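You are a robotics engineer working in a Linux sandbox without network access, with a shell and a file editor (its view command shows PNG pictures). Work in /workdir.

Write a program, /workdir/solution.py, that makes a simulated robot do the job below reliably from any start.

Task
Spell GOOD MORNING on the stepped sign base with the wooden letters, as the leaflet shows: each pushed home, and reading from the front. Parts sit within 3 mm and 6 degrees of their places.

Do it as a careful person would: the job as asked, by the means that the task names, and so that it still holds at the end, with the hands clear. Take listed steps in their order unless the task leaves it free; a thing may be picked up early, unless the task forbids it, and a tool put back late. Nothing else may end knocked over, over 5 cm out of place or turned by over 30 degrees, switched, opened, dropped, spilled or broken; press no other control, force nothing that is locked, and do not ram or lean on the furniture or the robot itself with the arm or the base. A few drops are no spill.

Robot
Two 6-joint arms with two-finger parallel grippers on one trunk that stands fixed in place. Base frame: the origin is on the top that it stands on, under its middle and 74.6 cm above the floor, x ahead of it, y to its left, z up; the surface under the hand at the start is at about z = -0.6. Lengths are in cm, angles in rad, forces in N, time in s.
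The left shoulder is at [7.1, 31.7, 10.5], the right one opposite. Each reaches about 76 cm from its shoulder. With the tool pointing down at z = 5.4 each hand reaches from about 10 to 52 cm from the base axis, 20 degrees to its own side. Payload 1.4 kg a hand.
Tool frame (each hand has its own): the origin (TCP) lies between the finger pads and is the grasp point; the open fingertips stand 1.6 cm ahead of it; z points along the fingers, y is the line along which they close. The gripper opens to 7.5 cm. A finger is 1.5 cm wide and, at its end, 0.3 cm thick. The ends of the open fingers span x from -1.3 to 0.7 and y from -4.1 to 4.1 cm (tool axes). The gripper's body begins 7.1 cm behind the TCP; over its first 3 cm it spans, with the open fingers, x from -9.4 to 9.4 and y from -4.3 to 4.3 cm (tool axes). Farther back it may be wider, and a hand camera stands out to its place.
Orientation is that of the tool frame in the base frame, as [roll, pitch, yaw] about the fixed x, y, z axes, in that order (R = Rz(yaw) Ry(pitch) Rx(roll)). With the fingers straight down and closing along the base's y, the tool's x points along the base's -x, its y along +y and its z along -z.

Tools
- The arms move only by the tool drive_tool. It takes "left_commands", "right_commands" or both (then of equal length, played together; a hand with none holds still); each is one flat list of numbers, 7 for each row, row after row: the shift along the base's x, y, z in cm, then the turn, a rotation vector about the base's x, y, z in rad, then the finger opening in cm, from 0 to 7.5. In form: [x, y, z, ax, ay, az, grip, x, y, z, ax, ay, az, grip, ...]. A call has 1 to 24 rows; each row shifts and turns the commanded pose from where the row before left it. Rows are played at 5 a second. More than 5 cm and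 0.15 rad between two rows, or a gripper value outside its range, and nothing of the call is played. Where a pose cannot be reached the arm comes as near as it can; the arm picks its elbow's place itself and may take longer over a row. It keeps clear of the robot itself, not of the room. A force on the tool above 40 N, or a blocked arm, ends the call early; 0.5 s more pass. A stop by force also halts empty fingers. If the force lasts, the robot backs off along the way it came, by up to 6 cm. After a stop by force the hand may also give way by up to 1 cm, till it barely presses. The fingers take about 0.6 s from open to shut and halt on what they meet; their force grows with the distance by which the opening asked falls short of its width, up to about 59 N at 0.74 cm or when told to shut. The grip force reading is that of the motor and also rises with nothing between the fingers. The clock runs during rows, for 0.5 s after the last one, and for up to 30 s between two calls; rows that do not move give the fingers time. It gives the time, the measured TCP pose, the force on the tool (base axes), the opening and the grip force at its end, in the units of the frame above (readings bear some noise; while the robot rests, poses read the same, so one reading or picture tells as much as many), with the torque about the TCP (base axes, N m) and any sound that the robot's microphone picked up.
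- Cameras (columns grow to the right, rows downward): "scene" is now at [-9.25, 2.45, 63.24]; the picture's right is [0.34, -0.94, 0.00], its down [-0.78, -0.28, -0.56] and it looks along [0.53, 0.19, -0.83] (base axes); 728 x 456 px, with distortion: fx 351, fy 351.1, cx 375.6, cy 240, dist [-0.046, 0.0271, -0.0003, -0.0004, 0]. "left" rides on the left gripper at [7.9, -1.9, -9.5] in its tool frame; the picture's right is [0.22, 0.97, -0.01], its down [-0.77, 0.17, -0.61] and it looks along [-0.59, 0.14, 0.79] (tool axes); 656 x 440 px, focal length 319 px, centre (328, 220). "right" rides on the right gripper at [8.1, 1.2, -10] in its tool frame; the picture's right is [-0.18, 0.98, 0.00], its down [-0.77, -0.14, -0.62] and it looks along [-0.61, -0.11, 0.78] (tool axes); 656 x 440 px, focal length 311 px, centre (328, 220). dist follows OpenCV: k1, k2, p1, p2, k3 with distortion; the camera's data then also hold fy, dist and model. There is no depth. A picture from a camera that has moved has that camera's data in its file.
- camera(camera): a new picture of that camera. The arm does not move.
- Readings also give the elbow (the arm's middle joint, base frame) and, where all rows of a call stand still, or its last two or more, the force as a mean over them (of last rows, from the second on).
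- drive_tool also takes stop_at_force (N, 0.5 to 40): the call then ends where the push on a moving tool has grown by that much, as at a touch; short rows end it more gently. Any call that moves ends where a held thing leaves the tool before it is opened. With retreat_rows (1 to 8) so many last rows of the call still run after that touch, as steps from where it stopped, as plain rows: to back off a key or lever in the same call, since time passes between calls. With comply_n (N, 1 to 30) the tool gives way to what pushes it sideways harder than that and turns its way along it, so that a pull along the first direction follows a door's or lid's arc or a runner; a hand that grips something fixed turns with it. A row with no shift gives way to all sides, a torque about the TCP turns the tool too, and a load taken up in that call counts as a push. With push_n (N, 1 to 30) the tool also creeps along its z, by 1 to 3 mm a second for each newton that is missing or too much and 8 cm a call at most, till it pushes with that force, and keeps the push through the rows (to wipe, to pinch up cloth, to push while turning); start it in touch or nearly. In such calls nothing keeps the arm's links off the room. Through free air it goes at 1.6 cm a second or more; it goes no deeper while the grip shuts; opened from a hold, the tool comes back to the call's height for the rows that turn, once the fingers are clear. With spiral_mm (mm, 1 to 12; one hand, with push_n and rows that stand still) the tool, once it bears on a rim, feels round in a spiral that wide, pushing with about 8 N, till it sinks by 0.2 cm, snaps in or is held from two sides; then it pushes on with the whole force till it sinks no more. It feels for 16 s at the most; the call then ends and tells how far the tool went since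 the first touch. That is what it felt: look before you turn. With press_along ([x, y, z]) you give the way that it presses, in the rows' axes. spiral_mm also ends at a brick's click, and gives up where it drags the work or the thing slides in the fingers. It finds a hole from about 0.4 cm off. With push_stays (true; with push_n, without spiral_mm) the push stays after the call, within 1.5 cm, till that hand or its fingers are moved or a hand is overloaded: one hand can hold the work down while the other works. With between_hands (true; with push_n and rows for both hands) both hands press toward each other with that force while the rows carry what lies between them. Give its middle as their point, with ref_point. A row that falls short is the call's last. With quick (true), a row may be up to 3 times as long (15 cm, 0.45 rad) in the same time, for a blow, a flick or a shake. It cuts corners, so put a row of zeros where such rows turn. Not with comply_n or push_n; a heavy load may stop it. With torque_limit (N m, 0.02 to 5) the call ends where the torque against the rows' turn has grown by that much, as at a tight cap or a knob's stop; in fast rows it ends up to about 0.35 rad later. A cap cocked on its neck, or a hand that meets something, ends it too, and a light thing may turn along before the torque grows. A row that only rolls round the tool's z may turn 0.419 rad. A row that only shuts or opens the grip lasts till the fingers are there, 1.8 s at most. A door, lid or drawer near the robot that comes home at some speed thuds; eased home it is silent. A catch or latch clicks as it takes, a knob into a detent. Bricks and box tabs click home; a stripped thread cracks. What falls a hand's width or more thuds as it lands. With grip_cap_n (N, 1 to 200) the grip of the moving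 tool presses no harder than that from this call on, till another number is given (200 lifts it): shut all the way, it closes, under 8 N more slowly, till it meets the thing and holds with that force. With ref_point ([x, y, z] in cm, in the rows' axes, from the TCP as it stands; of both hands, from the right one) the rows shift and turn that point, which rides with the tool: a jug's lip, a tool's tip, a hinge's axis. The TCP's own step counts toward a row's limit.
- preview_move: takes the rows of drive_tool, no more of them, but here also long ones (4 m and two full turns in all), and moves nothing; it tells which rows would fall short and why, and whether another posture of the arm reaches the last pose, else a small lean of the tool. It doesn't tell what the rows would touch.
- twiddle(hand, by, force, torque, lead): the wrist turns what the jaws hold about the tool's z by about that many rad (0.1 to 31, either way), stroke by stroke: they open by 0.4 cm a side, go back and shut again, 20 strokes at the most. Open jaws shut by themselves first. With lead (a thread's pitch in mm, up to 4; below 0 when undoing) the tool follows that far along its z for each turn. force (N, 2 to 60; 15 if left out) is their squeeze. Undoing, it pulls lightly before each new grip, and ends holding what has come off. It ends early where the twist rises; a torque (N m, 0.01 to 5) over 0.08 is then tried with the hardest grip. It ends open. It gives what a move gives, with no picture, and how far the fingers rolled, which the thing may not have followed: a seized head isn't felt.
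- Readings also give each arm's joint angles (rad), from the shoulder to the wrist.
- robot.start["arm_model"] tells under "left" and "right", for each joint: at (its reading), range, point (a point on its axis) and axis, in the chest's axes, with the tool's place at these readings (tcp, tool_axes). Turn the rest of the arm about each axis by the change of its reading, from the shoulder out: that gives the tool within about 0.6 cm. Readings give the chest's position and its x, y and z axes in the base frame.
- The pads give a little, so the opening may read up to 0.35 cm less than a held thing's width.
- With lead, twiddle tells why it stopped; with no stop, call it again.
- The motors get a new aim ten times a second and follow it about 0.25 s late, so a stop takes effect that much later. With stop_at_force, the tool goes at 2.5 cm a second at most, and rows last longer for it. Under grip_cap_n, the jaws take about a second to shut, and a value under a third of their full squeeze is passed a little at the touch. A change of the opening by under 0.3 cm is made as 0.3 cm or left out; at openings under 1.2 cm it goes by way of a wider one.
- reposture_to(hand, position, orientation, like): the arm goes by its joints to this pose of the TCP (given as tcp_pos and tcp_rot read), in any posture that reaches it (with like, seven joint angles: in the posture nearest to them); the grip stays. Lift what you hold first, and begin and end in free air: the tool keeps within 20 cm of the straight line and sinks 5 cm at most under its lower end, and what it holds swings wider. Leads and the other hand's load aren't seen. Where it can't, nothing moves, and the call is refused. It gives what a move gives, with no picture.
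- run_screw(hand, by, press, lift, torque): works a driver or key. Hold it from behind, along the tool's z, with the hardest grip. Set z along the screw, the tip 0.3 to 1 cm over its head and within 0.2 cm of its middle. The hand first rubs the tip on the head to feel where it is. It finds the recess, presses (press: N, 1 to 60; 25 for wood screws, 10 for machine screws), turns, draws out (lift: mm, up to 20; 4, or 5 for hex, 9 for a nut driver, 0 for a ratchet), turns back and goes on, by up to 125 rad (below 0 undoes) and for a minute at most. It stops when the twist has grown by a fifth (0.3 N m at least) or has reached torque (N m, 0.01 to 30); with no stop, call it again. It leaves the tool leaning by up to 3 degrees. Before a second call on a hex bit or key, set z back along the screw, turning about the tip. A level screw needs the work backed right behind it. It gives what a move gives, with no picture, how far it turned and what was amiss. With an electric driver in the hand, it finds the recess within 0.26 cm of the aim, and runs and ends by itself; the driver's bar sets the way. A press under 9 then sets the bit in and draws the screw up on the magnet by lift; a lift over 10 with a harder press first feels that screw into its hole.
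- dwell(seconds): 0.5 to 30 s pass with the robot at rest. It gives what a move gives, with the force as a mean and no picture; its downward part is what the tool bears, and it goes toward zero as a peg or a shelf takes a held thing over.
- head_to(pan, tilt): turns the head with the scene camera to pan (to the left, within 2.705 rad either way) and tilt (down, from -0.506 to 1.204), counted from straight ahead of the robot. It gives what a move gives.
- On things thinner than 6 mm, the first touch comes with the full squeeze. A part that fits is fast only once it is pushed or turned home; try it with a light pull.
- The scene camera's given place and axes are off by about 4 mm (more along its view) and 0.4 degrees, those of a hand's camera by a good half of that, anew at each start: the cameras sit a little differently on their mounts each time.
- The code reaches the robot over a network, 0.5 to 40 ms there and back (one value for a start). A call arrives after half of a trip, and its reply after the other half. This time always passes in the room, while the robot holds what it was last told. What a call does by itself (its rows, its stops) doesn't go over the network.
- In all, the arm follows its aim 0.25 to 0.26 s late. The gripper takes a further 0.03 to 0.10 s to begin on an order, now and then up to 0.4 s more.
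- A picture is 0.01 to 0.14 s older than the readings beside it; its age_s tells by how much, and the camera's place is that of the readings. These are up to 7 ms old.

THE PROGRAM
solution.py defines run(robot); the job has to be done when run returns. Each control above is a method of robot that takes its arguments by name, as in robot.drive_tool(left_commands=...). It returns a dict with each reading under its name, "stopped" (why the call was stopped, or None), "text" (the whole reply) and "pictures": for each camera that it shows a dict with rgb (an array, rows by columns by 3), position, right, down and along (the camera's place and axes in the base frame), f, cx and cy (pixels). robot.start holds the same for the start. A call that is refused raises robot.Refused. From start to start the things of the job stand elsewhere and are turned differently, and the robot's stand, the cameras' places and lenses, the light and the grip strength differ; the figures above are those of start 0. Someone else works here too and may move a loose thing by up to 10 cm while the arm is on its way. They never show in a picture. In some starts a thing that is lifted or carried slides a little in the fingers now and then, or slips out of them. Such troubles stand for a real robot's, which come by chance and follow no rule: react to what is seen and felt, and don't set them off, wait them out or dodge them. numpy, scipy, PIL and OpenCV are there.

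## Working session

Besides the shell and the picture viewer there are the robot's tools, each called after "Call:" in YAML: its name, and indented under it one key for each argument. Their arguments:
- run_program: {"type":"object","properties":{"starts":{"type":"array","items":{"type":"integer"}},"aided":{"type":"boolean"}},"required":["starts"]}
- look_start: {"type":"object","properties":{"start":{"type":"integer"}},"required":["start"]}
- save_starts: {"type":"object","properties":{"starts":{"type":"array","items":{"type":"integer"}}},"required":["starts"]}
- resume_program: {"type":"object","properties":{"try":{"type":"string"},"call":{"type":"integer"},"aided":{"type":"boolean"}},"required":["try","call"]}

Start 0 reads:
time: 0.0
left_tcp_pos: [22.44, 61.64, 11.1]
left_tcp_rot: [3.123, 0.002, -3.138]
left_wrist_force: [-0.4, -0.5, -0.4]
left_moment: [0.06, -0.01, -0.02]
left_opening: 7.51
left_grasp_force: 0.1
left_joint angles: [-0.984, 0.398, 0.0, 1.401, 1.326, 1.58, -0.983]
left_elbow: [12.81, 40.2, 34.8]
right_tcp_pos: [39.84, -29.65, 11.84]
right_tcp_rot: [3.137, -0.033, -3.141]
right_wrist_force: [0.4, -0.6, -0.5]
right_moment: [0.01, -0.01, 0.01]
right_opening: 7.51
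right_grasp_force: 0.0
right_joint angles: [0.007, 0.466, 0.0, 1.279, 1.429, 1.566, 0.005]
right_elbow: [19.9, -29.92, 34.1]
chest position: [0.02, 0.0, 10.49]
chest axes: [[1.0, 0.0, 0.0], [0.0, 1.0, 0.0], [0.0, 0.0, 1.0]]
head pan, tilt: [0.349, 0.977]
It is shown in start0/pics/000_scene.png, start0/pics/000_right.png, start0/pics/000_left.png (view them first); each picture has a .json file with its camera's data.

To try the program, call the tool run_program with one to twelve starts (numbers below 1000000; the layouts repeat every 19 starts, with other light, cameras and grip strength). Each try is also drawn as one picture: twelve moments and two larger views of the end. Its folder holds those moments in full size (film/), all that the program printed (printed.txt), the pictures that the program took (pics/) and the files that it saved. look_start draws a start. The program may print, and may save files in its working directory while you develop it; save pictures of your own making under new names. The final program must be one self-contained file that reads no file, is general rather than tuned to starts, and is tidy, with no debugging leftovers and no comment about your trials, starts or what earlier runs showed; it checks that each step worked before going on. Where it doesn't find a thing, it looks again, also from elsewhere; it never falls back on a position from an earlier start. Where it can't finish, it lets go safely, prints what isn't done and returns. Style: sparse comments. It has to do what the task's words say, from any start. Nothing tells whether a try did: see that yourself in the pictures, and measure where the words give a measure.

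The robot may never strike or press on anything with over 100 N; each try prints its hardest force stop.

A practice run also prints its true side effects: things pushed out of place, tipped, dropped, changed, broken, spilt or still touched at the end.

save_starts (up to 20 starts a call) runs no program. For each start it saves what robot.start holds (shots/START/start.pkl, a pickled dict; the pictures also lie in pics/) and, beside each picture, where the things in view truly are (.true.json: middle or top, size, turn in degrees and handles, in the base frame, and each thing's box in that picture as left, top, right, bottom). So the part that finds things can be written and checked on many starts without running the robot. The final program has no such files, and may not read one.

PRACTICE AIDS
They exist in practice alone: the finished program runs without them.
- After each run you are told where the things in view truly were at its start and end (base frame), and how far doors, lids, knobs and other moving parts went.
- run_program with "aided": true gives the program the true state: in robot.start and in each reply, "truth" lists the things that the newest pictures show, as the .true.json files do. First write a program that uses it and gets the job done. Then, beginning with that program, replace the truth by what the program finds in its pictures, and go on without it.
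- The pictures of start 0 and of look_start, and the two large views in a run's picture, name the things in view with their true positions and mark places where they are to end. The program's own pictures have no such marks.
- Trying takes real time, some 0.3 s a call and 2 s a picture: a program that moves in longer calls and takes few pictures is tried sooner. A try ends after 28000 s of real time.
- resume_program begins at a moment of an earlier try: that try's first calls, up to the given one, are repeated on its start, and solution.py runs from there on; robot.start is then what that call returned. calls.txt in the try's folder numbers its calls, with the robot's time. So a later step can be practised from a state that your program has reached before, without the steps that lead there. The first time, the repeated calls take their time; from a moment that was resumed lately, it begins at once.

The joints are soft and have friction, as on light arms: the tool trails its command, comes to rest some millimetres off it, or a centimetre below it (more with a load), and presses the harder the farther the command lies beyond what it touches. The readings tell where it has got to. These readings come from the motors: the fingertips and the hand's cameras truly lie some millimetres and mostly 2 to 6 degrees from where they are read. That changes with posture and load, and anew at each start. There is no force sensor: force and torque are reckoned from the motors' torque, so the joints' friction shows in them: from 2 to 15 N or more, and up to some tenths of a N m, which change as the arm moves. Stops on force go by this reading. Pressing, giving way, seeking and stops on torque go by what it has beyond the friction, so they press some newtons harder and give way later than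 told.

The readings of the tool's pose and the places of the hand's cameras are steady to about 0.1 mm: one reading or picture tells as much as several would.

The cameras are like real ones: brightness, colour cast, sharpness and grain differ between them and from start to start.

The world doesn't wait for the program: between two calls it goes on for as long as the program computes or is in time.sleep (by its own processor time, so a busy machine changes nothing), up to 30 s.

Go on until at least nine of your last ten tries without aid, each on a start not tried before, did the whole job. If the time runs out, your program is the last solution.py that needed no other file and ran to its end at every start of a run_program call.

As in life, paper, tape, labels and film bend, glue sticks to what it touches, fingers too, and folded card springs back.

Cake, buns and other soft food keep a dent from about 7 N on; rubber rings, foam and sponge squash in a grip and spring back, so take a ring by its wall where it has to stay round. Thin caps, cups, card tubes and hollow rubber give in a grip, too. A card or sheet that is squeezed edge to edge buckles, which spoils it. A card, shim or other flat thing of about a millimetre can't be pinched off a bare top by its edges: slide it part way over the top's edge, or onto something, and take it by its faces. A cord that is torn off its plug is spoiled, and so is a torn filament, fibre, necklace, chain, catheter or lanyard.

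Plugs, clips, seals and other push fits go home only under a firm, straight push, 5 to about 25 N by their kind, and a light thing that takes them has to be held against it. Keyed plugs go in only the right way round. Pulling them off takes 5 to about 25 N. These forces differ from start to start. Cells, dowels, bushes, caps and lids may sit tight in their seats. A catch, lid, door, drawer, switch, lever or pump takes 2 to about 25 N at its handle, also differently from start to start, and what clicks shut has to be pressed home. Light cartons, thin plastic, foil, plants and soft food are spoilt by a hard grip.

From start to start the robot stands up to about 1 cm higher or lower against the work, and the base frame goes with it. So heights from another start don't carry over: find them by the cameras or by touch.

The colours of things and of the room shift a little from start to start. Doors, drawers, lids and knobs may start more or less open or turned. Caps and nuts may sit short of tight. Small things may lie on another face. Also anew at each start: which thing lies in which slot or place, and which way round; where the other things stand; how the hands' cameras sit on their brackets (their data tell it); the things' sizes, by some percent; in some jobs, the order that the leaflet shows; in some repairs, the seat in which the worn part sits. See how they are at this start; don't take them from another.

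```bash
cd /workdir; ls -laR . | head -50; cat start0/pics/*.json; nproc; free -g; python3 -c "import cv2, scipy, numpy; print(cv2.__version__, scipy.__version__, numpy.__version__)"; pip list 2>/dev/null
```

```text
.:
total 16
drwxr-xr-x  4 agent agent 4096 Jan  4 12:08 .
drwxr-xr-x 22 root  root  4096 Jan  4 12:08 ..
drwxr-xr-x  2 agent agent 4096 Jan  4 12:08 pics
drwxr-xr-x  3 agent agent 4096 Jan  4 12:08 start0

./pics:
total 8
drwxr-xr-x 2 agent agent 4096 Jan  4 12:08 .
drwxr-xr-x 4 agent agent 4096 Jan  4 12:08 ..

./start0:
total 12
drwxr-xr-x 3 agent agent 4096 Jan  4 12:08 .
drwxr-xr-x 4 agent agent 4096 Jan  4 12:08 ..
drwxr-xr-x 2 agent agent 4096 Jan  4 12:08 pics

./start0/pics:
total 1340
drwxr-xr-x 2 agent agent   4096 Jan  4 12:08 .
drwxr-xr-x 3 agent agent   4096 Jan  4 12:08 ..
-rw-r--r-- 1 agent agent    194 Jan  1  1970 000_left.json
-rw-r--r-- 1 agent agent 405204 Jan  1  1970 000_left.png
-rw-r--r-- 1 agent agent    195 Jan  1  1970 000_right.json
-rw-r--r-- 1 agent agent 356771 Jan  1  1970 000_right.png
-rw-r--r-- 1 agent agent    270 Jan  1  1970 000_scene.json
-rw-r--r-- 1 agent agent 582247 Jan  1  1970 000_scene.png
{"position": [14.64, 59.57, 20.45], "right": [-0.2238, 0.9742, 0.027], "down": [0.7718, 0.1603, 0.6153], "along": [0.5952, 0.1586, -0.7878], "f": 319.3, "cx": 328.0, "cy": 220.0, "age_s": 0.107}{"position": [32.15, -28.43, 21.9], "right": [0.1825, 0.9832, 0.0009], "down": [0.7896, -0.1472, 0.5959], "along": [0.586, -0.1081, -0.8031], "f": 311.1, "cx": 328.0, "cy": 220.0, "age_s": 0.111}{"position": [-9.25, 2.45, 63.24], "right": [0.3413, -0.94, 0.0], "down": [-0.7789, -0.2828, -0.5597], "along": [0.5261, 0.191, -0.8287], "f": 351.0, "cx": 375.6, "cy": 240.0, "fy": 351.1, "dist": [-0.046, 0.0271, -0.0003, -0.0004, 0], "model":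 "radial", "age_s": 0.106}2
               total        used        free      shared  buff/cache   available
Mem:               3           0           3           0           0           3
Swap:              0           0           0
4.12.0 1.16.1 2.3.5
```

View /workdir/start0/pics/000_scene.png

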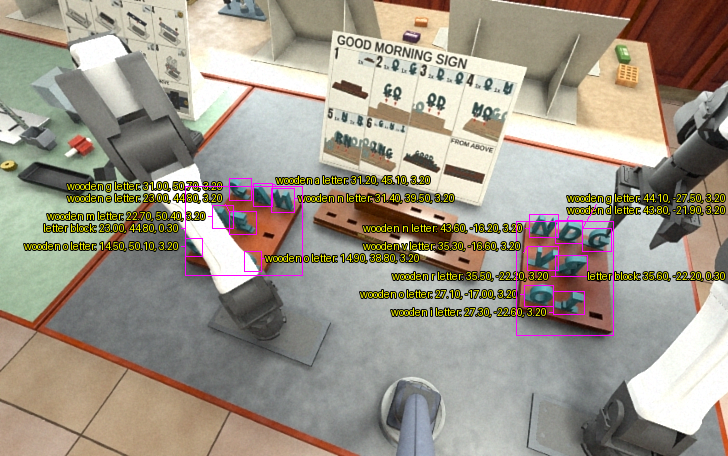

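View /workdir/start0/pics/000_right.png

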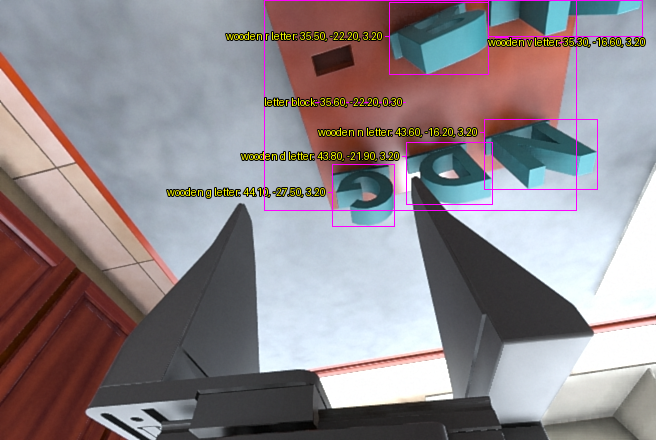

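View /workdir/start0/pics/000_left.png

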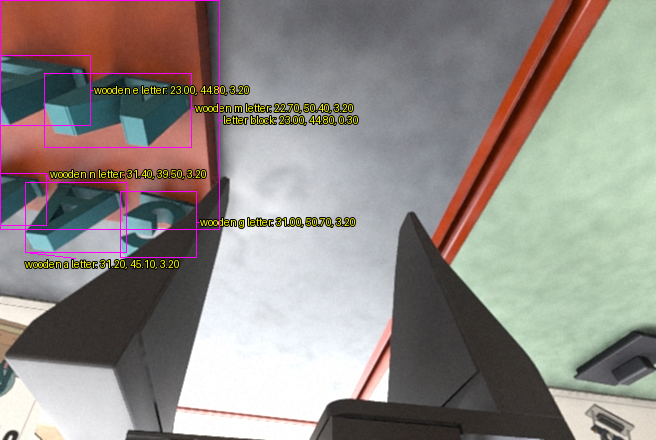

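Call:
save_starts:
  starts: [0,1,2,3,4,5,6,7,8,9,10,11,12,13,14,15,16,17,18]

```text
shots/0: start.pkl, pics/000_scene.true.json, pics/000_right.true.json, pics/000_left.true.json
shots/1: start.pkl, pics/000_scene.true.json, pics/000_right.true.json, pics/000_left.true.json
shots/2: start.pkl, pics/000_scene.true.json, pics/000_right.true.json, pics/000_left.true.json
shots/3: start.pkl, pics/000_scene.true.json, pics/000_right.true.json, pics/000_left.true.json
shots/4: start.pkl, pics/000_scene.true.json, pics/000_right.true.json, pics/000_left.true.json
shots/5: start.pkl, pics/000_scene.true.json, pics/000_right.true.json, pics/000_left.true.json
shots/6: start.pkl, pics/000_scene.true.json, pics/000_right.true.json, pics/000_left.true.json
shots/7: start.pkl, pics/000_scene.true.json, pics/000_right.true.json, pics/000_left.true.json
shots/8: start.pkl, pics/000_scene.true.json, pics/000_right.true.json, pics/000_left.true.json
shots/9: start.pkl, pics/000_scene.true.json, pics/000_right.true.json, pics/000_left.true.json
shots/10: start.pkl, pics/000_scene.true.json, pics/000_right.true.json, pics/000_left.true.json
shots/11: start.pkl, pics/000_scene.true.json, pics/000_right.true.json, pics/000_left.true.json
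shots/12: start.pkl, pics/000_scene.true.json, pics/000_right.true.json, pics/000_left.true.json
shots/13: start.pkl, pics/000_scene.true.json, pics/000_right.true.json, pics/000_left.true.json
shots/14: start.pkl, pics/000_scene.true.json, pics/000_right.true.json, pics/000_left.true.json
shots/15: start.pkl, pics/000_scene.true.json, pics/000_right.true.json, pics/000_left.true.json
shots/16: start.pkl, pics/000_scene.true.json, pics/000_right.true.json, pics/000_left.true.json
shots/17: start.pkl, pics/000_scene.true.json, pics/000_right.true.json, pics/000_left.true.json
shots/18: start.pkl, pics/000_scene.true.json, pics/000_right.true.json, pics/000_left.true.json
```

```bash
cd /workdir; ls -la shots/0 shots/0/pics; cat shots/0/pics/000_scene.true.json; echo; python3 -c "
import pickle
d=pickle.load(open('shots/0/start.pkl','rb'))
for k,v in d.items():
    if k=='pictures':
        for c,p in v.items(): print(c,{a:(b if a!='rgb' else b.shape) for a,b in p.items()})
    else: print(k,':',v)
"
```

```text
shots/0:
total 2684
drwxr-xr-x  3 agent agent    4096 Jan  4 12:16 .
drwxr-xr-x 21 agent agent    4096 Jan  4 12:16 ..
drwxr-xr-x  2 agent agent    4096 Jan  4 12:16 pics
-rw-r--r--  1 agent agent 2732544 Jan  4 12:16 start.pkl

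shots/0/pics:
total 1376
drwxr-xr-x 2 agent agent   4096 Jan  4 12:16 .
drwxr-xr-x 3 agent agent   4096 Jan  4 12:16 ..
-rw-r--r-- 1 agent agent    194 Jan  1  1970 000_left.json
-rw-r--r-- 1 agent agent 420049 Jan  1  1970 000_left.png
-rw-r--r-- 1 agent agent   2349 Jan  1  1970 000_left.true.json
-rw-r--r-- 1 agent agent    195 Jan  1  1970 000_right.json
-rw-r--r-- 1 agent agent 364869 Jan  1  1970 000_right.png
-rw-r--r-- 1 agent agent   2355 Jan  1  1970 000_right.true.json
-rw-r--r-- 1 agent agent    270 Jan  1  1970 000_scene.json
-rw-r--r-- 1 agent agent 585559 Jan  1  1970 000_scene.png
-rw-r--r-- 1 agent agent   2653 Jan  1  1970 000_scene.true.json
{"time_s": 0.0, "things": [{"name": "wooden n letter", "centre": [31.4, 39.5, 3.2], "size": [4.3, 1.4, 6.6], "yaw": 92.0, "tilt": 0, "foot_top_z": [-0.1, 6.5], "box": [271, 188, 294, 212]}, {"name": "wooden o letter", "centre": [14.9, 38.8, 3.2], "size": [4.3, 1.4, 6.6], "yaw": -85.0, "tilt": 0, "foot_top_z": [-0.1, 6.5], "box": [244, 251, 261, 271]}, {"name": "wooden r letter", "centre": [35.5, -22.2, 3.2], "size": [4.3, 1.4, 6.6], "yaw": 99.0, "tilt": 0, "foot_top_z": [-0.1, 6.5], "box": [555, 255, 587, 276]}, {"name": "wooden g letter", "centre": [31.0, 50.7, 3.2], "size": [4.3, 1.4, 6.6], "yaw": -95.0, "tilt": 0, "foot_top_z": [-0.1, 6.5], "box": [229, 178, 251, 200]}, {"name": "wooden m letter", "centre": [22.7, 50.4, 3.2], "size": [4.3, 1.4, 6.6], "yaw": 92.0, "tilt": 0, "foot_top_z": [-0.1, 6.5], "box": [212, 205, 233, 228]}, {"name": "wooden i letter", "centre": [27.3, -22.6, 3.2], "size": [4.3, 1.4, 6.6], "yaw": -87.0, "tilt": 0, "foot_top_z": [-0.1, 6.5], "box": [553, 291, 584, 314]}, {"name": "wooden o letter", "centre": [27.1, -17.0, 3.2], "size": [4.3, 1.4, 6.6], "yaw": 93.0, "tilt": 0, "foot_top_z": [-0.1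, 6.5], "box": [524, 285, 553, 306]}, {"name": "wooden d letter", "centre": [43.8, -21.9, 3.2], "size": [4.3, 1.4, 6.6], "yaw": -87.0, "tilt": 0, "foot_top_z": [-0.1, 6.5], "box": [555, 220, 582, 243]}, {"name": "wooden o letter", "centre": [14.5, 50.1, 3.2], "size": [4.3, 1.4, 6.6], "yaw": -89.0, "tilt": 0, "foot_top_z": [-0.1, 6.5], "box": [185, 238, 202, 256]}, {"name": "wooden n letter", "centre": [43.6, -16.2, 3.2], "size": [4.3, 1.4, 6.6], "yaw": -85.0, "tilt": 0, "foot_top_z": [-0.1, 6.5], "box": [529, 214, 558, 237]}, {"name": "wooden g letter", "centre": [44.1, -27.5, 3.2], "size": [4.3, 1.4, 6.6], "yaw": -94.0, "tilt": 0, "foot_top_z": [-0.1, 6.5], "box": [582, 228, 611, 251]}, {"name": "letter block", "centre": [35.6, -22.2, 0.3], "size": [17.1, 21.4, 1.9], "yaw": -87.0, "tilt": 0, "foot_top_z": [-0.6, 1.3], "box": [516, 221, 613, 335]}, {"name": "wooden v letter", "centre": [35.3, -16.6, 3.2], "size": [4.3, 1.4, 6.6], "yaw": -87.0, "tilt": 0, "foot_top_z": [-0.1, 6.5], "box": [527, 246, 558, 270]}, {"name": "wooden e letter", "centre": [23.0, 44.8, 3.2], "size": [4.3, 1.4, 6.6], "yaw": -88.0, "tilt": 0, "foot_top_z": [-0.1, 6.5], "box": [229, 211, 256, 234]}, {"name": "letter block", "centre": [23.0, 44.8, 0.3], "size": [17.1, 21.4, 1.9], "yaw": -88.0, "tilt": 0, "foot_top_z": [-0.6, 1.3], "box": [185, 186, 302, 275]}, {"name": "wooden a letter", "centre": [31.2, 45.1, 3.2], "size": [4.3, 1.4, 6.6], "yaw": -88.0, "tilt": 0, "foot_top_z": [-0.1, 6.5], "box": [253, 183, 272, 206]}]}
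stopped : None
text : time: 0.0
left_tcp_pos: [22.44, 61.64, 11.1]
left_tcp_rot: [3.123, 0.002, -3.138]
left_wrist_force: [-0.4, -0.5, -0.4]
left_moment: [0.06, -0.01, -0.02]
left_opening: 7.51
left_grasp_force: 0.1
left_joint angles: [-0.984, 0.398, 0.0, 1.401, 1.326, 1.58, -0.983]
left_elbow: [12.81, 40.2, 34.8]
right_tcp_pos: [39.84, -29.65, 11.84]
right_tcp_rot: [3.137, -0.033, -3.141]
right_wrist_force: [0.4, -0.6, -0.5]
right_moment: [0.01, -0.01, 0.01]
right_opening: 7.51
right_grasp_force: 0.0
right_joint angles: [0.007, 0.466, 0.0, 1.279, 1.429, 1.566, 0.005]
right_elbow: [19.9, -29.92, 34.1]
chest position: [0.02, 0.0, 10.49]
chest axes: [[1.0, 0.0, 0.0], [0.0, 1.0, 0.0], [0.0, 0.0, 1.0]]
head pan, tilt: [0.349, 0.977]
time : 0.0
left_tcp_pos : [22.44, 61.64, 11.1]
left_tcp_rot : [3.123, 0.002, -3.138]
left_wrist_force : [-0.4, -0.5, -0.4]
left_moment : [0.06, -0.01, -0.02]
left_opening : 7.51
left_grasp_force : 0.1
left_joint angles : [-0.984, 0.398, 0.0, 1.401, 1.326, 1.58, -0.983]
left_elbow : [12.81, 40.2, 34.8]
right_tcp_pos : [39.84, -29.65, 11.84]
right_tcp_rot : [3.137, -0.033, -3.141]
right_wrist_force : [0.4, -0.6, -0.5]
right_moment : [0.01, -0.01, 0.01]
right_opening : 7.51
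right_grasp_force : 0.0
right_joint angles : [0.007, 0.466, 0.0, 1.279, 1.429, 1.566, 0.005]
right_elbow : [19.9, -29.92, 34.1]
chest position : [0.02, 0.0, 10.49]
chest axes : [[1.0, 0.0, 0.0], [0.0, 1.0, 0.0], [0.0, 0.0, 1.0]]
head pan, tilt : [0.349, 0.977]
scene {'position': array([-9.25,  2.45, 63.24]), 'right': array([ 0.3413, -0.94  ,  0.    ]), 'down': array([-0.7789, -0.2828, -0.5597]), 'along': array([ 0.5261,  0.191 , -0.8287]), 'f': 351.0, 'cx': 375.6, 'cy': 240.0, 'fy': 351.1, 'dist': array([-0.046 ,  0.0271, -0.0003, -0.0004,  0.    ]), 'model': 'radial', 'age_s': 0.106, 'rgb': (456, 728, 3)}
right {'position': array([ 32.15, -28.43,  21.9 ]), 'right': array([1.825e-01, 9.832e-01, 9.000e-04]), 'down': array([ 0.7896, -0.1472,  0.5959]), 'along': array([ 0.586 , -0.1081, -0.8031]), 'f': 311.1, 'cx': 328.0, 'cy': 220.0, 'age_s': 0.111, 'rgb': (440, 656, 3)}
left {'position': array([14.64, 59.57, 20.45]), 'right': array([-0.2238,  0.9742,  0.027 ]), 'down': array([0.7718, 0.1603, 0.6153]), 'along': array([ 0.5952,  0.1586, -0.7878]), 'f': 319.3, 'cx': 328.0, 'cy': 220.0, 'age_s': 0.107, 'rgb': (440, 656, 3)}
arm_model : {'left': {'at': [-0.98489, 0.39828, 0.0, 1.4008, 1.32558, 1.57952, -0.98227], 'range': [[-2.58309, 3.01942], [-1.53589, 2.05949], [0.0, 0.0], [0.03491, 3.05433], [-1.53589, 1.53589], [0.03491, 3.10669], [-2.05949, 2.05949]], 'point': [[6.0, 30.0, -4.09], [7.11, 31.67, 0.0], [7.11, 31.67, 0.0], [12.77, 40.2, 24.34], [26.72, 61.21, 24.63], [28.97, 64.61, 17.3], [26.79, 61.39, 13.71]], 'axis': [[0.0, 0.0, -1.0], [-0.8332, 0.5529, 0.0], [0.0, 0.0, 0.0], [-0.8332, 0.5529, 0.0], [-0.8332, 0.5529, 0.0], [0.5529, 0.8331, 0.0168], [-0.0021, -0.0188, 0.9998]], 'slides': [False, False, False, False, False, False, False], 'tcp': [22.42, 61.62, 0.6], 'tool_axes':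 [[-1.0, -0.0027, -0.0021], [-0.0027, 0.9998, 0.0188], [0.0021, 0.0188, -0.9998]]}, 'right': {'at': [0.00663, 0.46653, 0.0, 1.27985, 1.42873, 1.56486, 0.00593], 'range': [[-2.58309, 3.01942], [-1.53589, 2.05949], [0.0, 0.0], [0.03491, 3.05433], [-1.53589, 1.53589], [0.03491, 3.10669], [-2.05949, 2.05949]], 'point': [[6.0, -30.0, -4.09], [8.0, -29.98, 0.0], [8.0, -29.98, 0.0], [19.87, -29.91, 23.58], [45.04, -29.74, 25.21], [48.74, -29.72, 17.68], [44.68, -29.73, 14.29]], 'axis': [[0.0, 0.0, 1.0], [-0.0066, 1.0, 0.0], [0.0, 0.0, 0.0], [-0.0066, 1.0, 0.0], [-0.0066, 1.0, 0.0], [-0.9994, -0.0066, 0.0335], [-0.0335, 0.0057, -0.9994]], 'slides': [False, False, False, False, False, False, False], 'tcp': [39.84, -29.65, 1.34], 'tool_axes': [[-0.9994, -0.0007, 0.0335], [-0.0005, 1.0, 0.0057], [-0.0335, 0.0057, -0.9994]]}}
```

```bash
cd /workdir; mkdir -p tmp; python3 -c "
import json,pickle
for s in range(19):
    d=pickle.load(open(f'shots/{s}/start.pkl','rb'))
    T={}
    for c in ['scene','left','right']:
        for t in json.load(open(f'shots/{s}/pics/000_{c}.true.json'))['things']:
            T[(t['name'],tuple(t.get('centre',t.get('top'))))]=t
    print(s,d['left_tcp_pos'],d['right_tcp_pos'],d['head pan, tilt'],d['pictures']['scene']['position'],[ (c,p['rgb'].shape,p['f'],p.get('dist')) for c,p in d['pictures'].items()])
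    print('   ',''.join(sorted(t['name'].split()[1] for t in T.values() if t['name'].startswith('wooden'))), set((tuple(t['size']),tuple(t['foot_top_z'])) for t in T.values() if t['name'].startswith('wooden')))
    for t in T.values():
        if not t['name'].startswith('wooden'): print('   ',t)
"
python3 -c "
import cv2,numpy as np
im=cv2.imread('/workdir/shots/0/pics/000_scene.png')
cv2.imwrite('/workdir/tmp/a.png',cv2.resize(im[20:300,290:550],None,fx=4.5,fy=4.5,interpolation=cv2.INTER_CUBIC))
ims=[cv2.imread(f'/workdir/shots/{s}/pics/000_scene.png') for s in range(1,7)]
cv2.imwrite('/workdir/tmp/b.png',np.vstack([np.hstack(ims[i:i+2]) for i in (0,2,4)]))
"
```

```text
0 [22.44, 61.64, 11.1] [39.84, -29.65, 11.84] [0.349, 0.977] [-9.25  2.45 63.24] [('scene', (456, 728, 3), 351.0, array([-0.046 ,  0.0271, -0.0003, -0.0004,  0.    ])), ('right', (440, 656, 3), 311.1, None), ('left', (440, 656, 3), 319.3, None)]
    adeggimnnooorv {((4.3, 1.4, 6.6), (-0.1, 6.5))}
    {'name': 'letter block', 'centre': [35.6, -22.2, 0.3], 'size': [17.1, 21.4, 1.9], 'yaw': -87.0, 'tilt': 0, 'foot_top_z': [-0.6, 1.3], 'box': [264, 0, 576, 210]}
    {'name': 'letter block', 'centre': [23.0, 44.8, 0.3], 'size': [17.1, 21.4, 1.9], 'yaw': -88.0, 'tilt': 0, 'foot_top_z': [-0.6, 1.3]}
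1 [15.19, 54.31, 11.32] [39.8, -29.62, 11.9] [0.185, 0.744] [-7.73  1.54 65.06] [('scene', (456, 728, 3), 309.0, array([-0.093 ,  0.0266,  0.0005,  0.0004,  0.    ])), ('right', (440, 656, 3), 328.0, None), ('left', (440, 656, 3), 307.6, None)]
    adeggimnnooorv {((4.2, 1.3, 6.5), (0.1, 6.6))}
    {'name': 'letter block', 'centre': [36.5, -20.1, 0.5], 'size': [16.7, 20.9, 1.9], 'yaw': -74.0, 'tilt': 0, 'foot_top_z': [-0.4, 1.5], 'box': [310, 0, 653, 197]}
    {'name': 'letter block', 'centre': [29.6, 50.8, 0.5], 'size': [16.7, 20.9, 1.9], 'yaw': -99.0, 'tilt': 0, 'foot_top_z': [-0.4, 1.5]}
2 [39.81, 29.62, 11.2] [39.93, -29.67, 11.84] [0.319, 0.86] [-8.55  2.46 64.1 ] [('scene', (456, 728, 3), 365.5, array([-0.0894,  0.0102,  0.0019,  0.0012,  0.    ])), ('right', (440, 656, 3), 371.4, None), ('left', (440, 656, 3), 330.7, None)]
    degimnnooorv {((4.1, 1.3, 6.4), (0.3, 6.7))}
    {'name': 'stepped sign base', 'centre': [35.8, 18.5, 3.0], 'size': [36.7, 9.4, 6.6], 'yaw': -108.0, 'tilt': 0, 'foot_top_z': [-0.3, 6.3]}
    {'name': 'letter block', 'centre': [39.3, -15.1, 0.7], 'size': [16.5, 20.7, 1.9], 'yaw': -64.0, 'tilt': 0, 'foot_top_z': [-0.3, 1.6], 'box': [367, 0, 656, 190]}
    {'name': 'letter block', 'centre': [26.5, 51.5, 0.7], 'size': [16.5, 20.7, 1.9], 'yaw': -106.0, 'tilt': 0, 'foot_top_z': [-0.3, 1.6]}
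    {'name': 'leaflet', 'centre': [63.2, 6.9, 13.0], 'size': [42.0, 19.3, 26.5], 'yaw': -87.0, 'tilt': 0, 'foot_top_z': [-0.3, 26.2], 'box': [522, 163, 656, 440]}
3 [39.78, 29.6, 10.58] [19.04, -52.64, 11.79] [-0.286, 0.969] [-9.07 -2.04 63.3 ] [('scene', (456, 728, 3), 373.5, array([-0.0451,  0.012 , -0.0003, -0.0012,  0.    ])), ('right', (440, 656, 3), 301.8, None), ('left', (440, 656, 3), 340.5, None)]
    adeggimnnooorv {((4.2, 1.3, 6.5), (-0.2, 6.3))}
    {'name': 'letter block', 'centre': [25.0, -48.1, 0.1], 'size': [16.9, 21.1, 1.9], 'yaw': -81.0, 'tilt': 0, 'foot_top_z': [-0.8, 1.1], 'box': [214, 0, 501, 296]}
    {'name': 'letter block', 'centre': [37.1, 16.7, 0.1], 'size': [16.9, 21.1, 1.9], 'yaw': -79.0, 'tilt': 0, 'foot_top_z': [-0.8, 1.1]}
4 [39.81, 29.61, 11.22] [16.14, -53.8, 11.84] [-0.361, 0.803] [-8.39 -2.88 64.58] [('scene', (456, 728, 3), 343.9, array([-0.0891,  0.0182, -0.001 ,  0.0014,  0.    ])), ('right', (440, 656, 3), 349.6, None), ('left', (440, 656, 3), 294.9, None)]
    adeggimnnooorv {((4.3, 1.4, 6.6), (-0.2, 6.4))}
    {'name': 'letter block', 'centre': [27.9, -53.6, 0.2], 'size': [17.1, 21.4, 1.9], 'yaw': -85.0, 'tilt': 0, 'foot_top_z': [-0.8, 1.2], 'box': [209, 85, 490, 360]}
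    {'name': 'letter block', 'centre': [34.6, 15.1, 0.2], 'size': [17.1, 21.4, 1.9], 'yaw': -64.0, 'tilt': 0, 'foot_top_z': [-0.8, 1.2]}
5 [39.66, 29.59, 11.74] [39.88, -29.67, 11.76] [0.161, 1.009] [-9.11  1.11 63.02] [('scene', (456, 728, 3), 311.9, array([-0.0915,  0.0316, -0.0008,  0.0016,  0.    ])), ('right', (440, 656, 3), 307.8, None), ('left', (440, 656, 3), 320.2, None)]
    adeggimnnooorv {((4.3, 1.4, 6.7), (-0.3, 6.4))}
    {'name': 'letter block', 'centre': [35.7, -30.3, 0.1], 'size': [17.4, 21.7, 2.0], 'yaw': -78.0, 'tilt': 0, 'foot_top_z': [-0.9, 1.0], 'box': [127, 0, 475, 226]}
    {'name': 'letter block', 'centre': [33.6, 34.7, 0.1], 'size': [17.4, 21.7, 2.0], 'yaw': -91.0, 'tilt': 0, 'foot_top_z': [-0.9, 1.0]}
6 [29.35, 43.39, 11.08] [39.81, -29.64, 11.85] [0.099, 0.922] [-8.52  0.74 63.65] [('scene', (456, 728, 3), 378.4, array([-0.0265,  0.0013, -0.0002,  0.0006,  0.    ])), ('right', (440, 656, 3), 335.2, None), ('left', (440, 656, 3), 295.2, None)]
    adeggimnnooorv {((4.2, 1.3, 6.5), (0.3, 6.8))}
    {'name': 'letter block', 'centre': [31.3, 38.0, 0.7], 'size': [16.9, 21.1, 1.9], 'yaw': -84.0, 'tilt': 0, 'foot_top_z': [-0.3, 1.6]}
    {'name': 'letter block', 'centre': [41.2, -33.9, 0.7], 'size': [16.9, 21.1, 1.9], 'yaw': -87.0, 'tilt': 0, 'foot_top_z': [-0.3, 1.6], 'box': [22, 0, 405, 286]}
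7 [17.7, 53.23, 11.15] [39.86, -29.67, 11.67] [0.335, 0.963] [-8.84  2.49 62.86] [('scene', (456, 728, 3), 367.8, array([-0.0301, -0.007 , -0.0003, -0.0006,  0.    ])), ('right', (440, 656, 3), 349.0, None), ('left', (440, 656, 3), 300.2, None)]
    adeggimnnooorv {((4.3, 1.4, 6.6), (-0.3, 6.4))}
    {'name': 'letter block', 'centre': [26.9, 45.8, 0.1], 'size': [17.2, 21.5, 2.0], 'yaw': -61.0, 'tilt': 0, 'foot_top_z': [-0.8, 1.1]}
    {'name': 'letter block', 'centre': [26.7, -19.7, 0.1], 'size': [17.2, 21.5, 2.0], 'yaw': -85.0, 'tilt': 0, 'foot_top_z': [-0.8, 1.1], 'box': [357, 0, 656, 105]}
8 [41.01, 38.9, 11.41] [39.81, -29.61, 11.84] [-0.084, 0.951] [-8.7  -0.61 63.42] [('scene', (456, 728, 3), 313.5, array([-0.093 ,  0.033 ,  0.0011,  0.001 ,  0.    ])), ('right', (440, 656, 3), 308.2, None), ('left', (440, 656, 3), 358.0, None)]
    adeggimnnoorv {((4.1, 1.3, 6.3), (-0.3, 6.1)), ((4.1, 1.3, 6.4), (-0.3, 6.1))}
    {'name': 'letter block', 'centre': [31.2, 38.4, 0.1], 'size': [16.4, 20.6, 1.9], 'yaw': -86.0, 'tilt': 0, 'foot_top_z': [-0.8, 1.0]}
    {'name': 'letter block', 'centre': [26.8, -30.1, 0.1], 'size': [16.4, 20.6, 1.9], 'yaw': -136.0, 'tilt': 0, 'foot_top_z': [-0.8, 1.0], 'box': [168, 0, 343, 106]}
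    {'name': 'stepped sign base', 'centre': [31.7, 3.9, 2.4], 'size': [36.4, 9.3, 6.5], 'yaw': -90.0, 'tilt': 0, 'foot_top_z': [-0.8, 5.7]}
9 [39.83, 29.61, 10.79] [39.83, -29.64, 11.82] [-0.283, 0.909] [-8.64 -2.14 63.62] [('scene', (456, 728, 3), 413.9, array([-0.087 ,  0.0216,  0.0002,  0.0005,  0.    ])), ('right', (440, 656, 3), 311.2, None), ('left', (440, 656, 3), 355.0, None)]
    adegginnooorv {((4.3, 1.4, 6.6), (0.5, 7.1))}
    {'name': 'stepped sign base', 'centre': [34.2, -23.6, 3.4], 'size': [38.0, 9.7, 6.8], 'yaw': -89.0, 'tilt': 0, 'foot_top_z': [-0.1, 6.8], 'box': [29, 0, 656, 140]}
    {'name': 'leaflet', 'centre': [55.3, -31.2, 13.2], 'size': [42.0, 19.3, 26.5], 'yaw': -102.0, 'tilt': 0, 'foot_top_z': [-0.1, 26.5], 'box': [0, 160, 647, 440]}
    {'name': 'letter block', 'centre': [27.8, 12.9, 0.9], 'size': [17.1, 21.4, 1.9], 'yaw': -87.0, 'tilt': 0, 'foot_top_z': [-0.1, 1.9]}
10 [39.77, 29.65, 11.29] [39.76, -29.63, 11.95] [0.393, 1.028] [-9.66  2.63 62.89] [('scene', (456, 728, 3), 377.4, array([-0.0367,  0.0153,  0.0015,  0.001 ,  0.    ])), ('right', (440, 656, 3), 356.4, None), ('left', (440, 656, 3), 337.4, None)]
    adeggimnnoorv {((4.4, 1.4, 6.7), (-0.1, 6.6))}
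    {'name': 'stepped sign base', 'centre': [35.7, 25.4, 2.8], 'size': [38.6, 9.9, 6.9], 'yaw': -85.0, 'tilt': 0, 'foot_top_z': [-0.7, 6.2]}
    {'name': 'leaflet', 'centre': [58.5, 23.5, 12.6], 'size': [42.0, 19.3, 26.5], 'yaw': -86.0, 'tilt': 0, 'foot_top_z': [-0.7, 25.8]}
    {'name': 'letter block', 'centre': [21.4, -9.9, 0.3], 'size': [17.4, 21.8, 2.0], 'yaw': -71.0, 'tilt': 0, 'foot_top_z': [-0.7, 1.3]}
11 [39.89, 29.62, 11.55] [24.52, -49.21, 12.11] [0.12, 1.042] [-9.29  0.81 62.78] [('scene', (456, 728, 3), 385.7, array([-0.0312, -0.0011,  0.0003,  0.0005,  0.    ])), ('right', (440, 656, 3), 365.5, None), ('left', (440, 656, 3), 300.2, None)]
    adeggimnnoor {((4.1, 1.3, 6.3), (0.4, 6.8))}
    {'name': 'letter block', 'centre': [32.9, 37.8, 0.8], 'size': [16.4, 20.5, 1.9], 'yaw': -99.0, 'tilt': 0, 'foot_top_z': [-0.1, 1.7]}
    {'name': 'stepped sign base', 'centre': [38.3, 4.7, 3.1], 'size': [36.3, 9.3, 6.5], 'yaw': -110.0, 'tilt': 0, 'foot_top_z': [-0.1, 6.4]}
    {'name': 'leaflet', 'centre': [64.6, 11.6, 13.1], 'size': [42.0, 19.3, 26.5], 'yaw': -87.0, 'tilt': 0, 'foot_top_z': [-0.1, 26.4]}
    {'name': 'letter block', 'centre': [48.0, -29.5, 0.8], 'size': [16.4, 20.5, 1.9], 'yaw': -98.0, 'tilt': 0, 'foot_top_z': [-0.1, 1.7], 'box': [542, 226, 656, 336]}
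12 [26.11, 47.47, 10.45] [39.83, -29.61, 11.97] [0.063, 0.759] [-7.68  0.52 64.93] [('scene', (456, 728, 3), 399.6, array([-0.0433,  0.0125,  0.0004,  0.0001,  0.    ])), ('right', (440, 656, 3), 299.9, None), ('left', (440, 656, 3), 368.3, None)]
    adeggimnnooorv {((4.3, 1.4, 6.6), (-0.4, 6.2))}
    {'name': 'letter block', 'centre': [40.0, -32.4, 0.0], 'size': [17.2, 21.5, 2.0], 'yaw': -129.0, 'tilt': 0, 'foot_top_z': [-1.0, 1.0], 'box': [130, 0, 456, 242]}
    {'name': 'letter block', 'centre': [40.9, 39.9, 0.0], 'size': [17.2, 21.5, 2.0], 'yaw': -97.0, 'tilt': 0, 'foot_top_z': [-1.0, 1.0]}
13 [39.88, 29.64, 10.26] [20.82, -51.78, 11.76] [-0.208, 0.976] [-8.98 -1.48 63.24] [('scene', (456, 728, 3), 383.6, array([-0.0319,  0.0146, -0.0006, -0.0007,  0.    ])), ('right', (440, 656, 3), 337.6, None), ('left', (440, 656, 3), 340.2, None)]
    adeggimnnooorv {((4.3, 1.4, 6.7), (0.1, 6.8))}
    {'name': 'letter block', 'centre': [29.4, 15.5, 0.5], 'size': [17.3, 21.6, 2.0], 'yaw': -110.0, 'tilt': 0, 'foot_top_z': [-0.5, 1.5]}
    {'name': 'letter block', 'centre': [38.6, -54.3, 0.5], 'size': [17.3, 21.6, 2.0], 'yaw': -98.0, 'tilt': 0, 'foot_top_z': [-0.5, 1.5], 'box': [185, 199, 420, 380]}
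14 [39.52, 29.64, 11.19] [19.48, -52.51, 11.83] [-0.119, 1.005] [-9.06 -0.83 63.04] [('scene', (456, 728, 3), 388.6, array([-0.0988,  0.0282,  0.0026,  0.0001,  0.    ])), ('right', (440, 656, 3), 299.3, None), ('left', (440, 656, 3), 295.4, None)]
    adeggimnnooorv {((4.3, 1.4, 6.6), (0.5, 7.1))}
    {'name': 'letter block', 'centre': [28.0, 22.0, 0.9], 'size': [17.1, 21.4, 1.9], 'yaw': -72.0, 'tilt': 0, 'foot_top_z': [-0.1, 1.9]}
    {'name': 'letter block', 'centre': [36.4, -48.4, 0.9], 'size': [17.1, 21.4, 1.9], 'yaw': -93.0, 'tilt': 0, 'foot_top_z': [-0.1, 1.9], 'box': [296, 182, 510, 359]}
15 [39.41, 29.59, 12.81] [39.72, -29.57, 12.67] [0.394, 1.124] [-10.27   2.38  62.26] [('scene', (456, 728, 3), 288.7, array([-0.0477,  0.0223,  0.0006,  0.0005,  0.    ])), ('right', (440, 656, 3), 369.6, None), ('left', (440, 656, 3), 309.5, None)]
    adegimnnooorv {((4.3, 1.4, 6.7), (0.2, 6.9))}
    {'name': 'stepped sign base', 'centre': [35.7, 22.2, 3.1], 'size': [38.5, 9.9, 6.9], 'yaw': -108.0, 'tilt': 0, 'foot_top_z': [-0.4, 6.5]}
    {'name': 'leaflet', 'centre': [58.9, 17.4, 12.9], 'size': [42.0, 19.3, 26.5], 'yaw': -93.0, 'tilt': 0, 'foot_top_z': [-0.4, 26.2], 'box': [595, 161, 656, 267]}
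    {'name': 'letter block', 'centre': [22.4, -12.8, 0.6], 'size': [17.4, 21.7, 2.0], 'yaw': -97.0, 'tilt': 0, 'foot_top_z': [-0.4, 1.6]}
16 [21.15, 51.49, 10.92] [39.88, -29.66, 11.67] [0.354, 0.866] [-8.66  2.71 64.08] [('scene', (456, 728, 3), 353.9, array([-0.0339, -0.0058, -0.0003, -0.001 ,  0.    ])), ('right', (440, 656, 3), 336.2, None), ('left', (440, 656, 3), 364.7, None)]
    adeggimnnooorv {((4.4, 1.4, 6.7), (0.5, 7.2))}
    {'name': 'letter block', 'centre': [33.5, -19.1, 0.9], 'size': [17.4, 21.8, 2.0], 'yaw': -96.0, 'tilt': 0, 'foot_top_z': [-0.1, 1.8], 'box': [346, 0, 656, 173]}
    {'name': 'letter block', 'centre': [36.8, 53.2, 0.9], 'size': [17.4, 21.8, 2.0], 'yaw': -77.0, 'tilt': 0, 'foot_top_z': [-0.1, 1.8]}
17 [22.11, 51.03, 11.06] [39.81, -29.59, 11.72] [0.4, 0.899] [-8.97  2.97 63.81] [('scene', (456, 728, 3), 344.9, array([-0.041 ,  0.0081, -0.0005,  0.0011,  0.    ])), ('right', (440, 656, 3), 302.9, None), ('left', (440, 656, 3), 300.7, None)]
    adeggimnnooorv {((4.3, 1.4, 6.6), (-0.4, 6.2))}
    {'name': 'letter block', 'centre': [39.2, 47.7, 0.0], 'size': [17.2, 21.5, 2.0], 'yaw': -90.0, 'tilt': 0, 'foot_top_z': [-1.0, 1.0]}
    {'name': 'letter block', 'centre': [26.8, -15.0, 0.0], 'size': [17.2, 21.5, 2.0], 'yaw': -95.0, 'tilt': 0, 'foot_top_z': [-1.0, 1.0], 'box': [382, 0, 656, 80]}
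18 [39.78, 29.6, 11.25] [39.83, -29.61, 11.91] [0.503, 0.915] [-9.38  3.63 63.7 ] [('scene', (456, 728, 3), 362.3, array([-0.0913,  0.0173, -0.0005,  0.0002,  0.    ])), ('right', (440, 656, 3), 330.1, None), ('left', (440, 656, 3), 358.4, None)]
    degginnooorv {((4.1, 1.3, 6.3), (-0.1, 6.2))}
    {'name': 'stepped sign base', 'centre': [36.9, 16.2, 2.6], 'size': [36.1, 9.3, 6.5], 'yaw': -99.0, 'tilt': 0, 'foot_top_z': [-0.7, 5.8]}
    {'name': 'letter block', 'centre': [30.0, -16.6, 0.3], 'size': [16.3, 20.4, 1.9], 'yaw': -61.0, 'tilt': 0, 'foot_top_z': [-0.7, 1.2], 'box': [432, 0, 618, 98]}
    {'name': 'leaflet', 'centre': [61.9, 15.0, 12.6], 'size': [42.0, 19.3, 26.5], 'yaw': -91.0, 'tilt': 0, 'foot_top_z': [-0.7, 25.9], 'box': [561, 157, 656, 297]}
    {'name': 'letter block', 'centre': [29.0, 52.9, 0.3], 'size': [16.3, 20.4, 1.9], 'yaw': -109.0, 'tilt': 0, 'foot_top_z': [-0.7, 1.2]}
```

View /workdir/tmp/a.png

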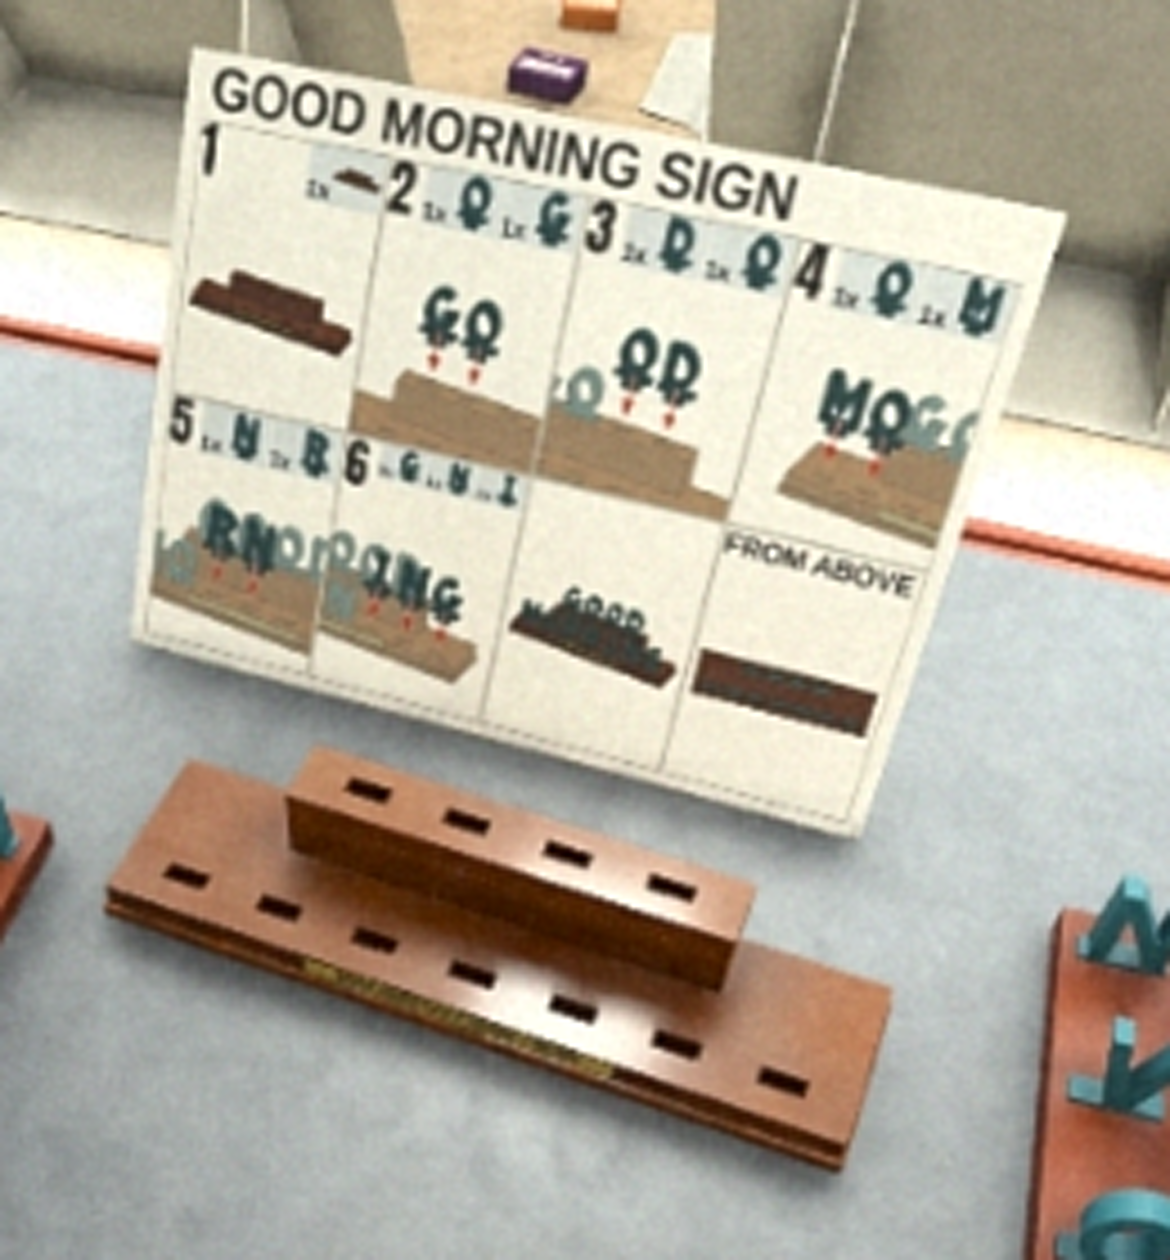

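View /workdir/tmp/b.png

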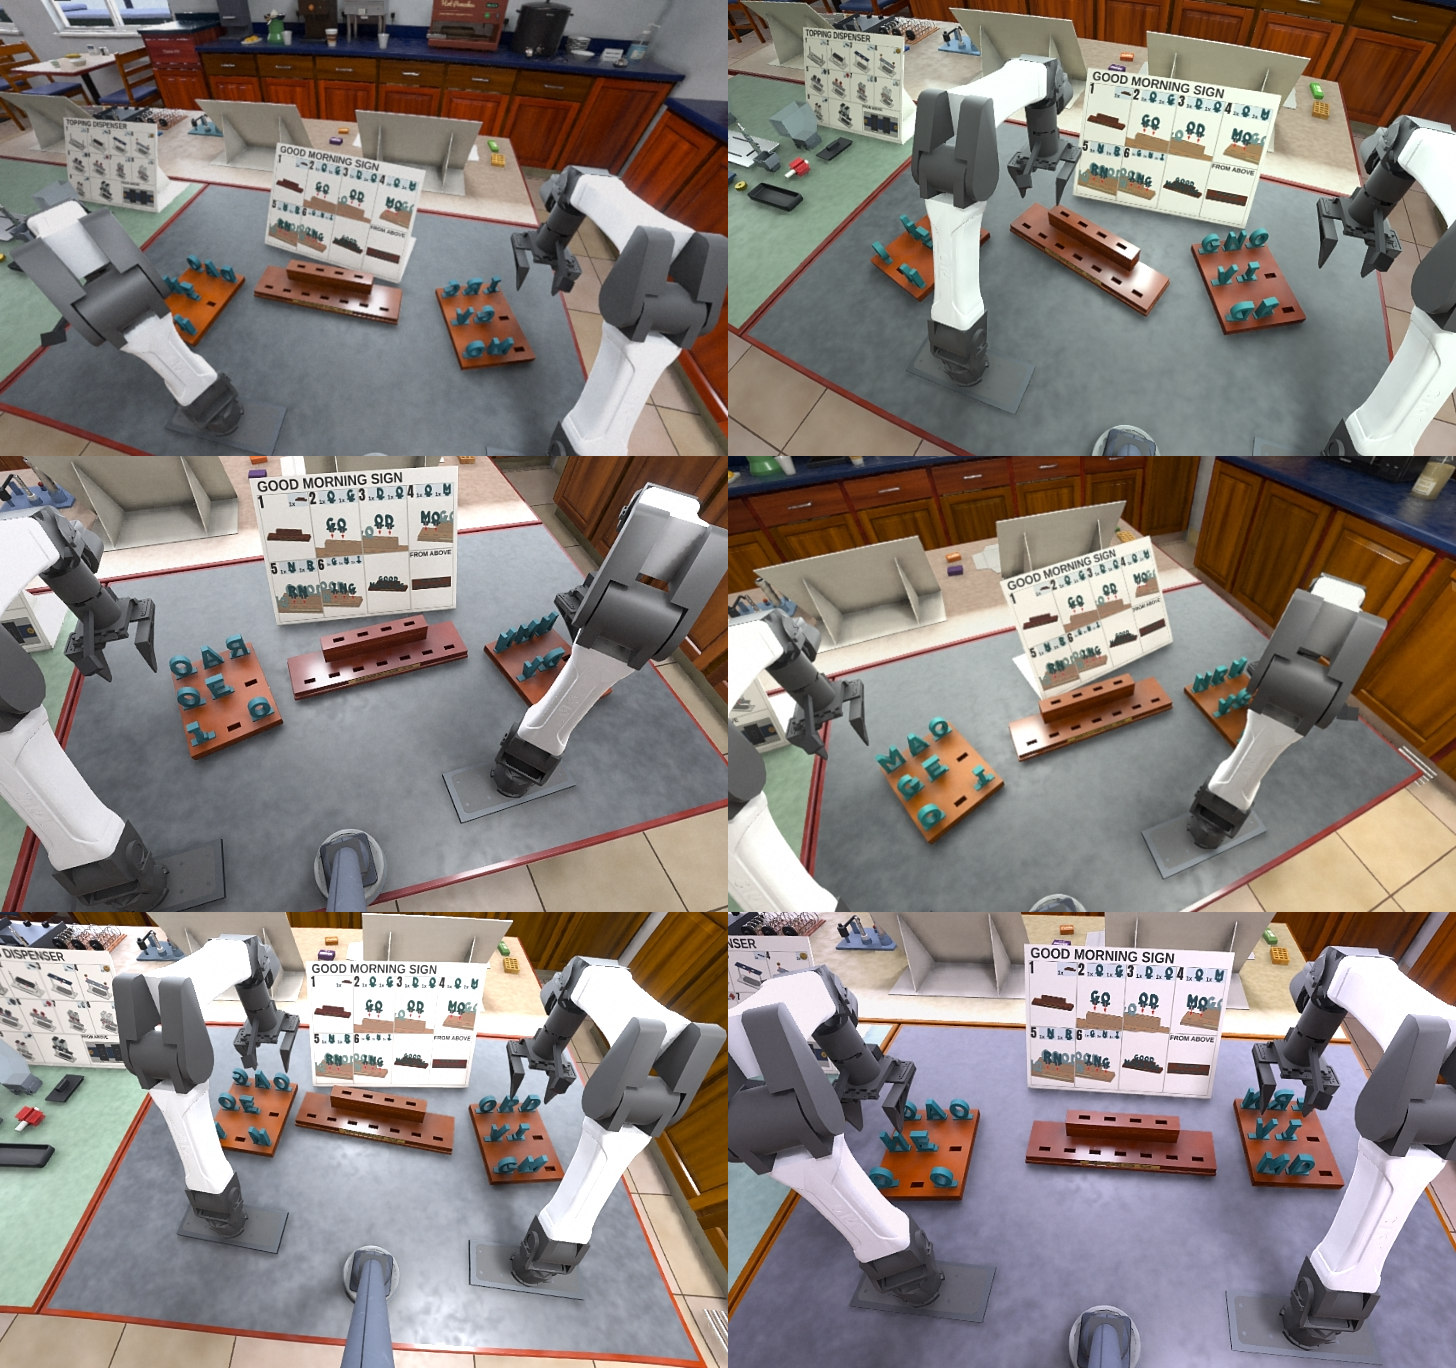

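```bash
cd /workdir; python3 -c "
import cv2,numpy as np
ims=[cv2.imread(f'/workdir/shots/{s}/pics/000_scene.png') for s in range(7,13)]
cv2.imwrite('/workdir/tmp/a.png',np.vstack([np.hstack(ims[i:i+2]) for i in (0,2,4)]))
ims=[cv2.imread(f'/workdir/shots/{s}/pics/000_scene.png') for s in range(13,19)]
cv2.imwrite('/workdir/tmp/b.png',np.vstack([np.hstack(ims[i:i+2]) for i in (0,2,4)]))
"
```

```text
(no output)
```

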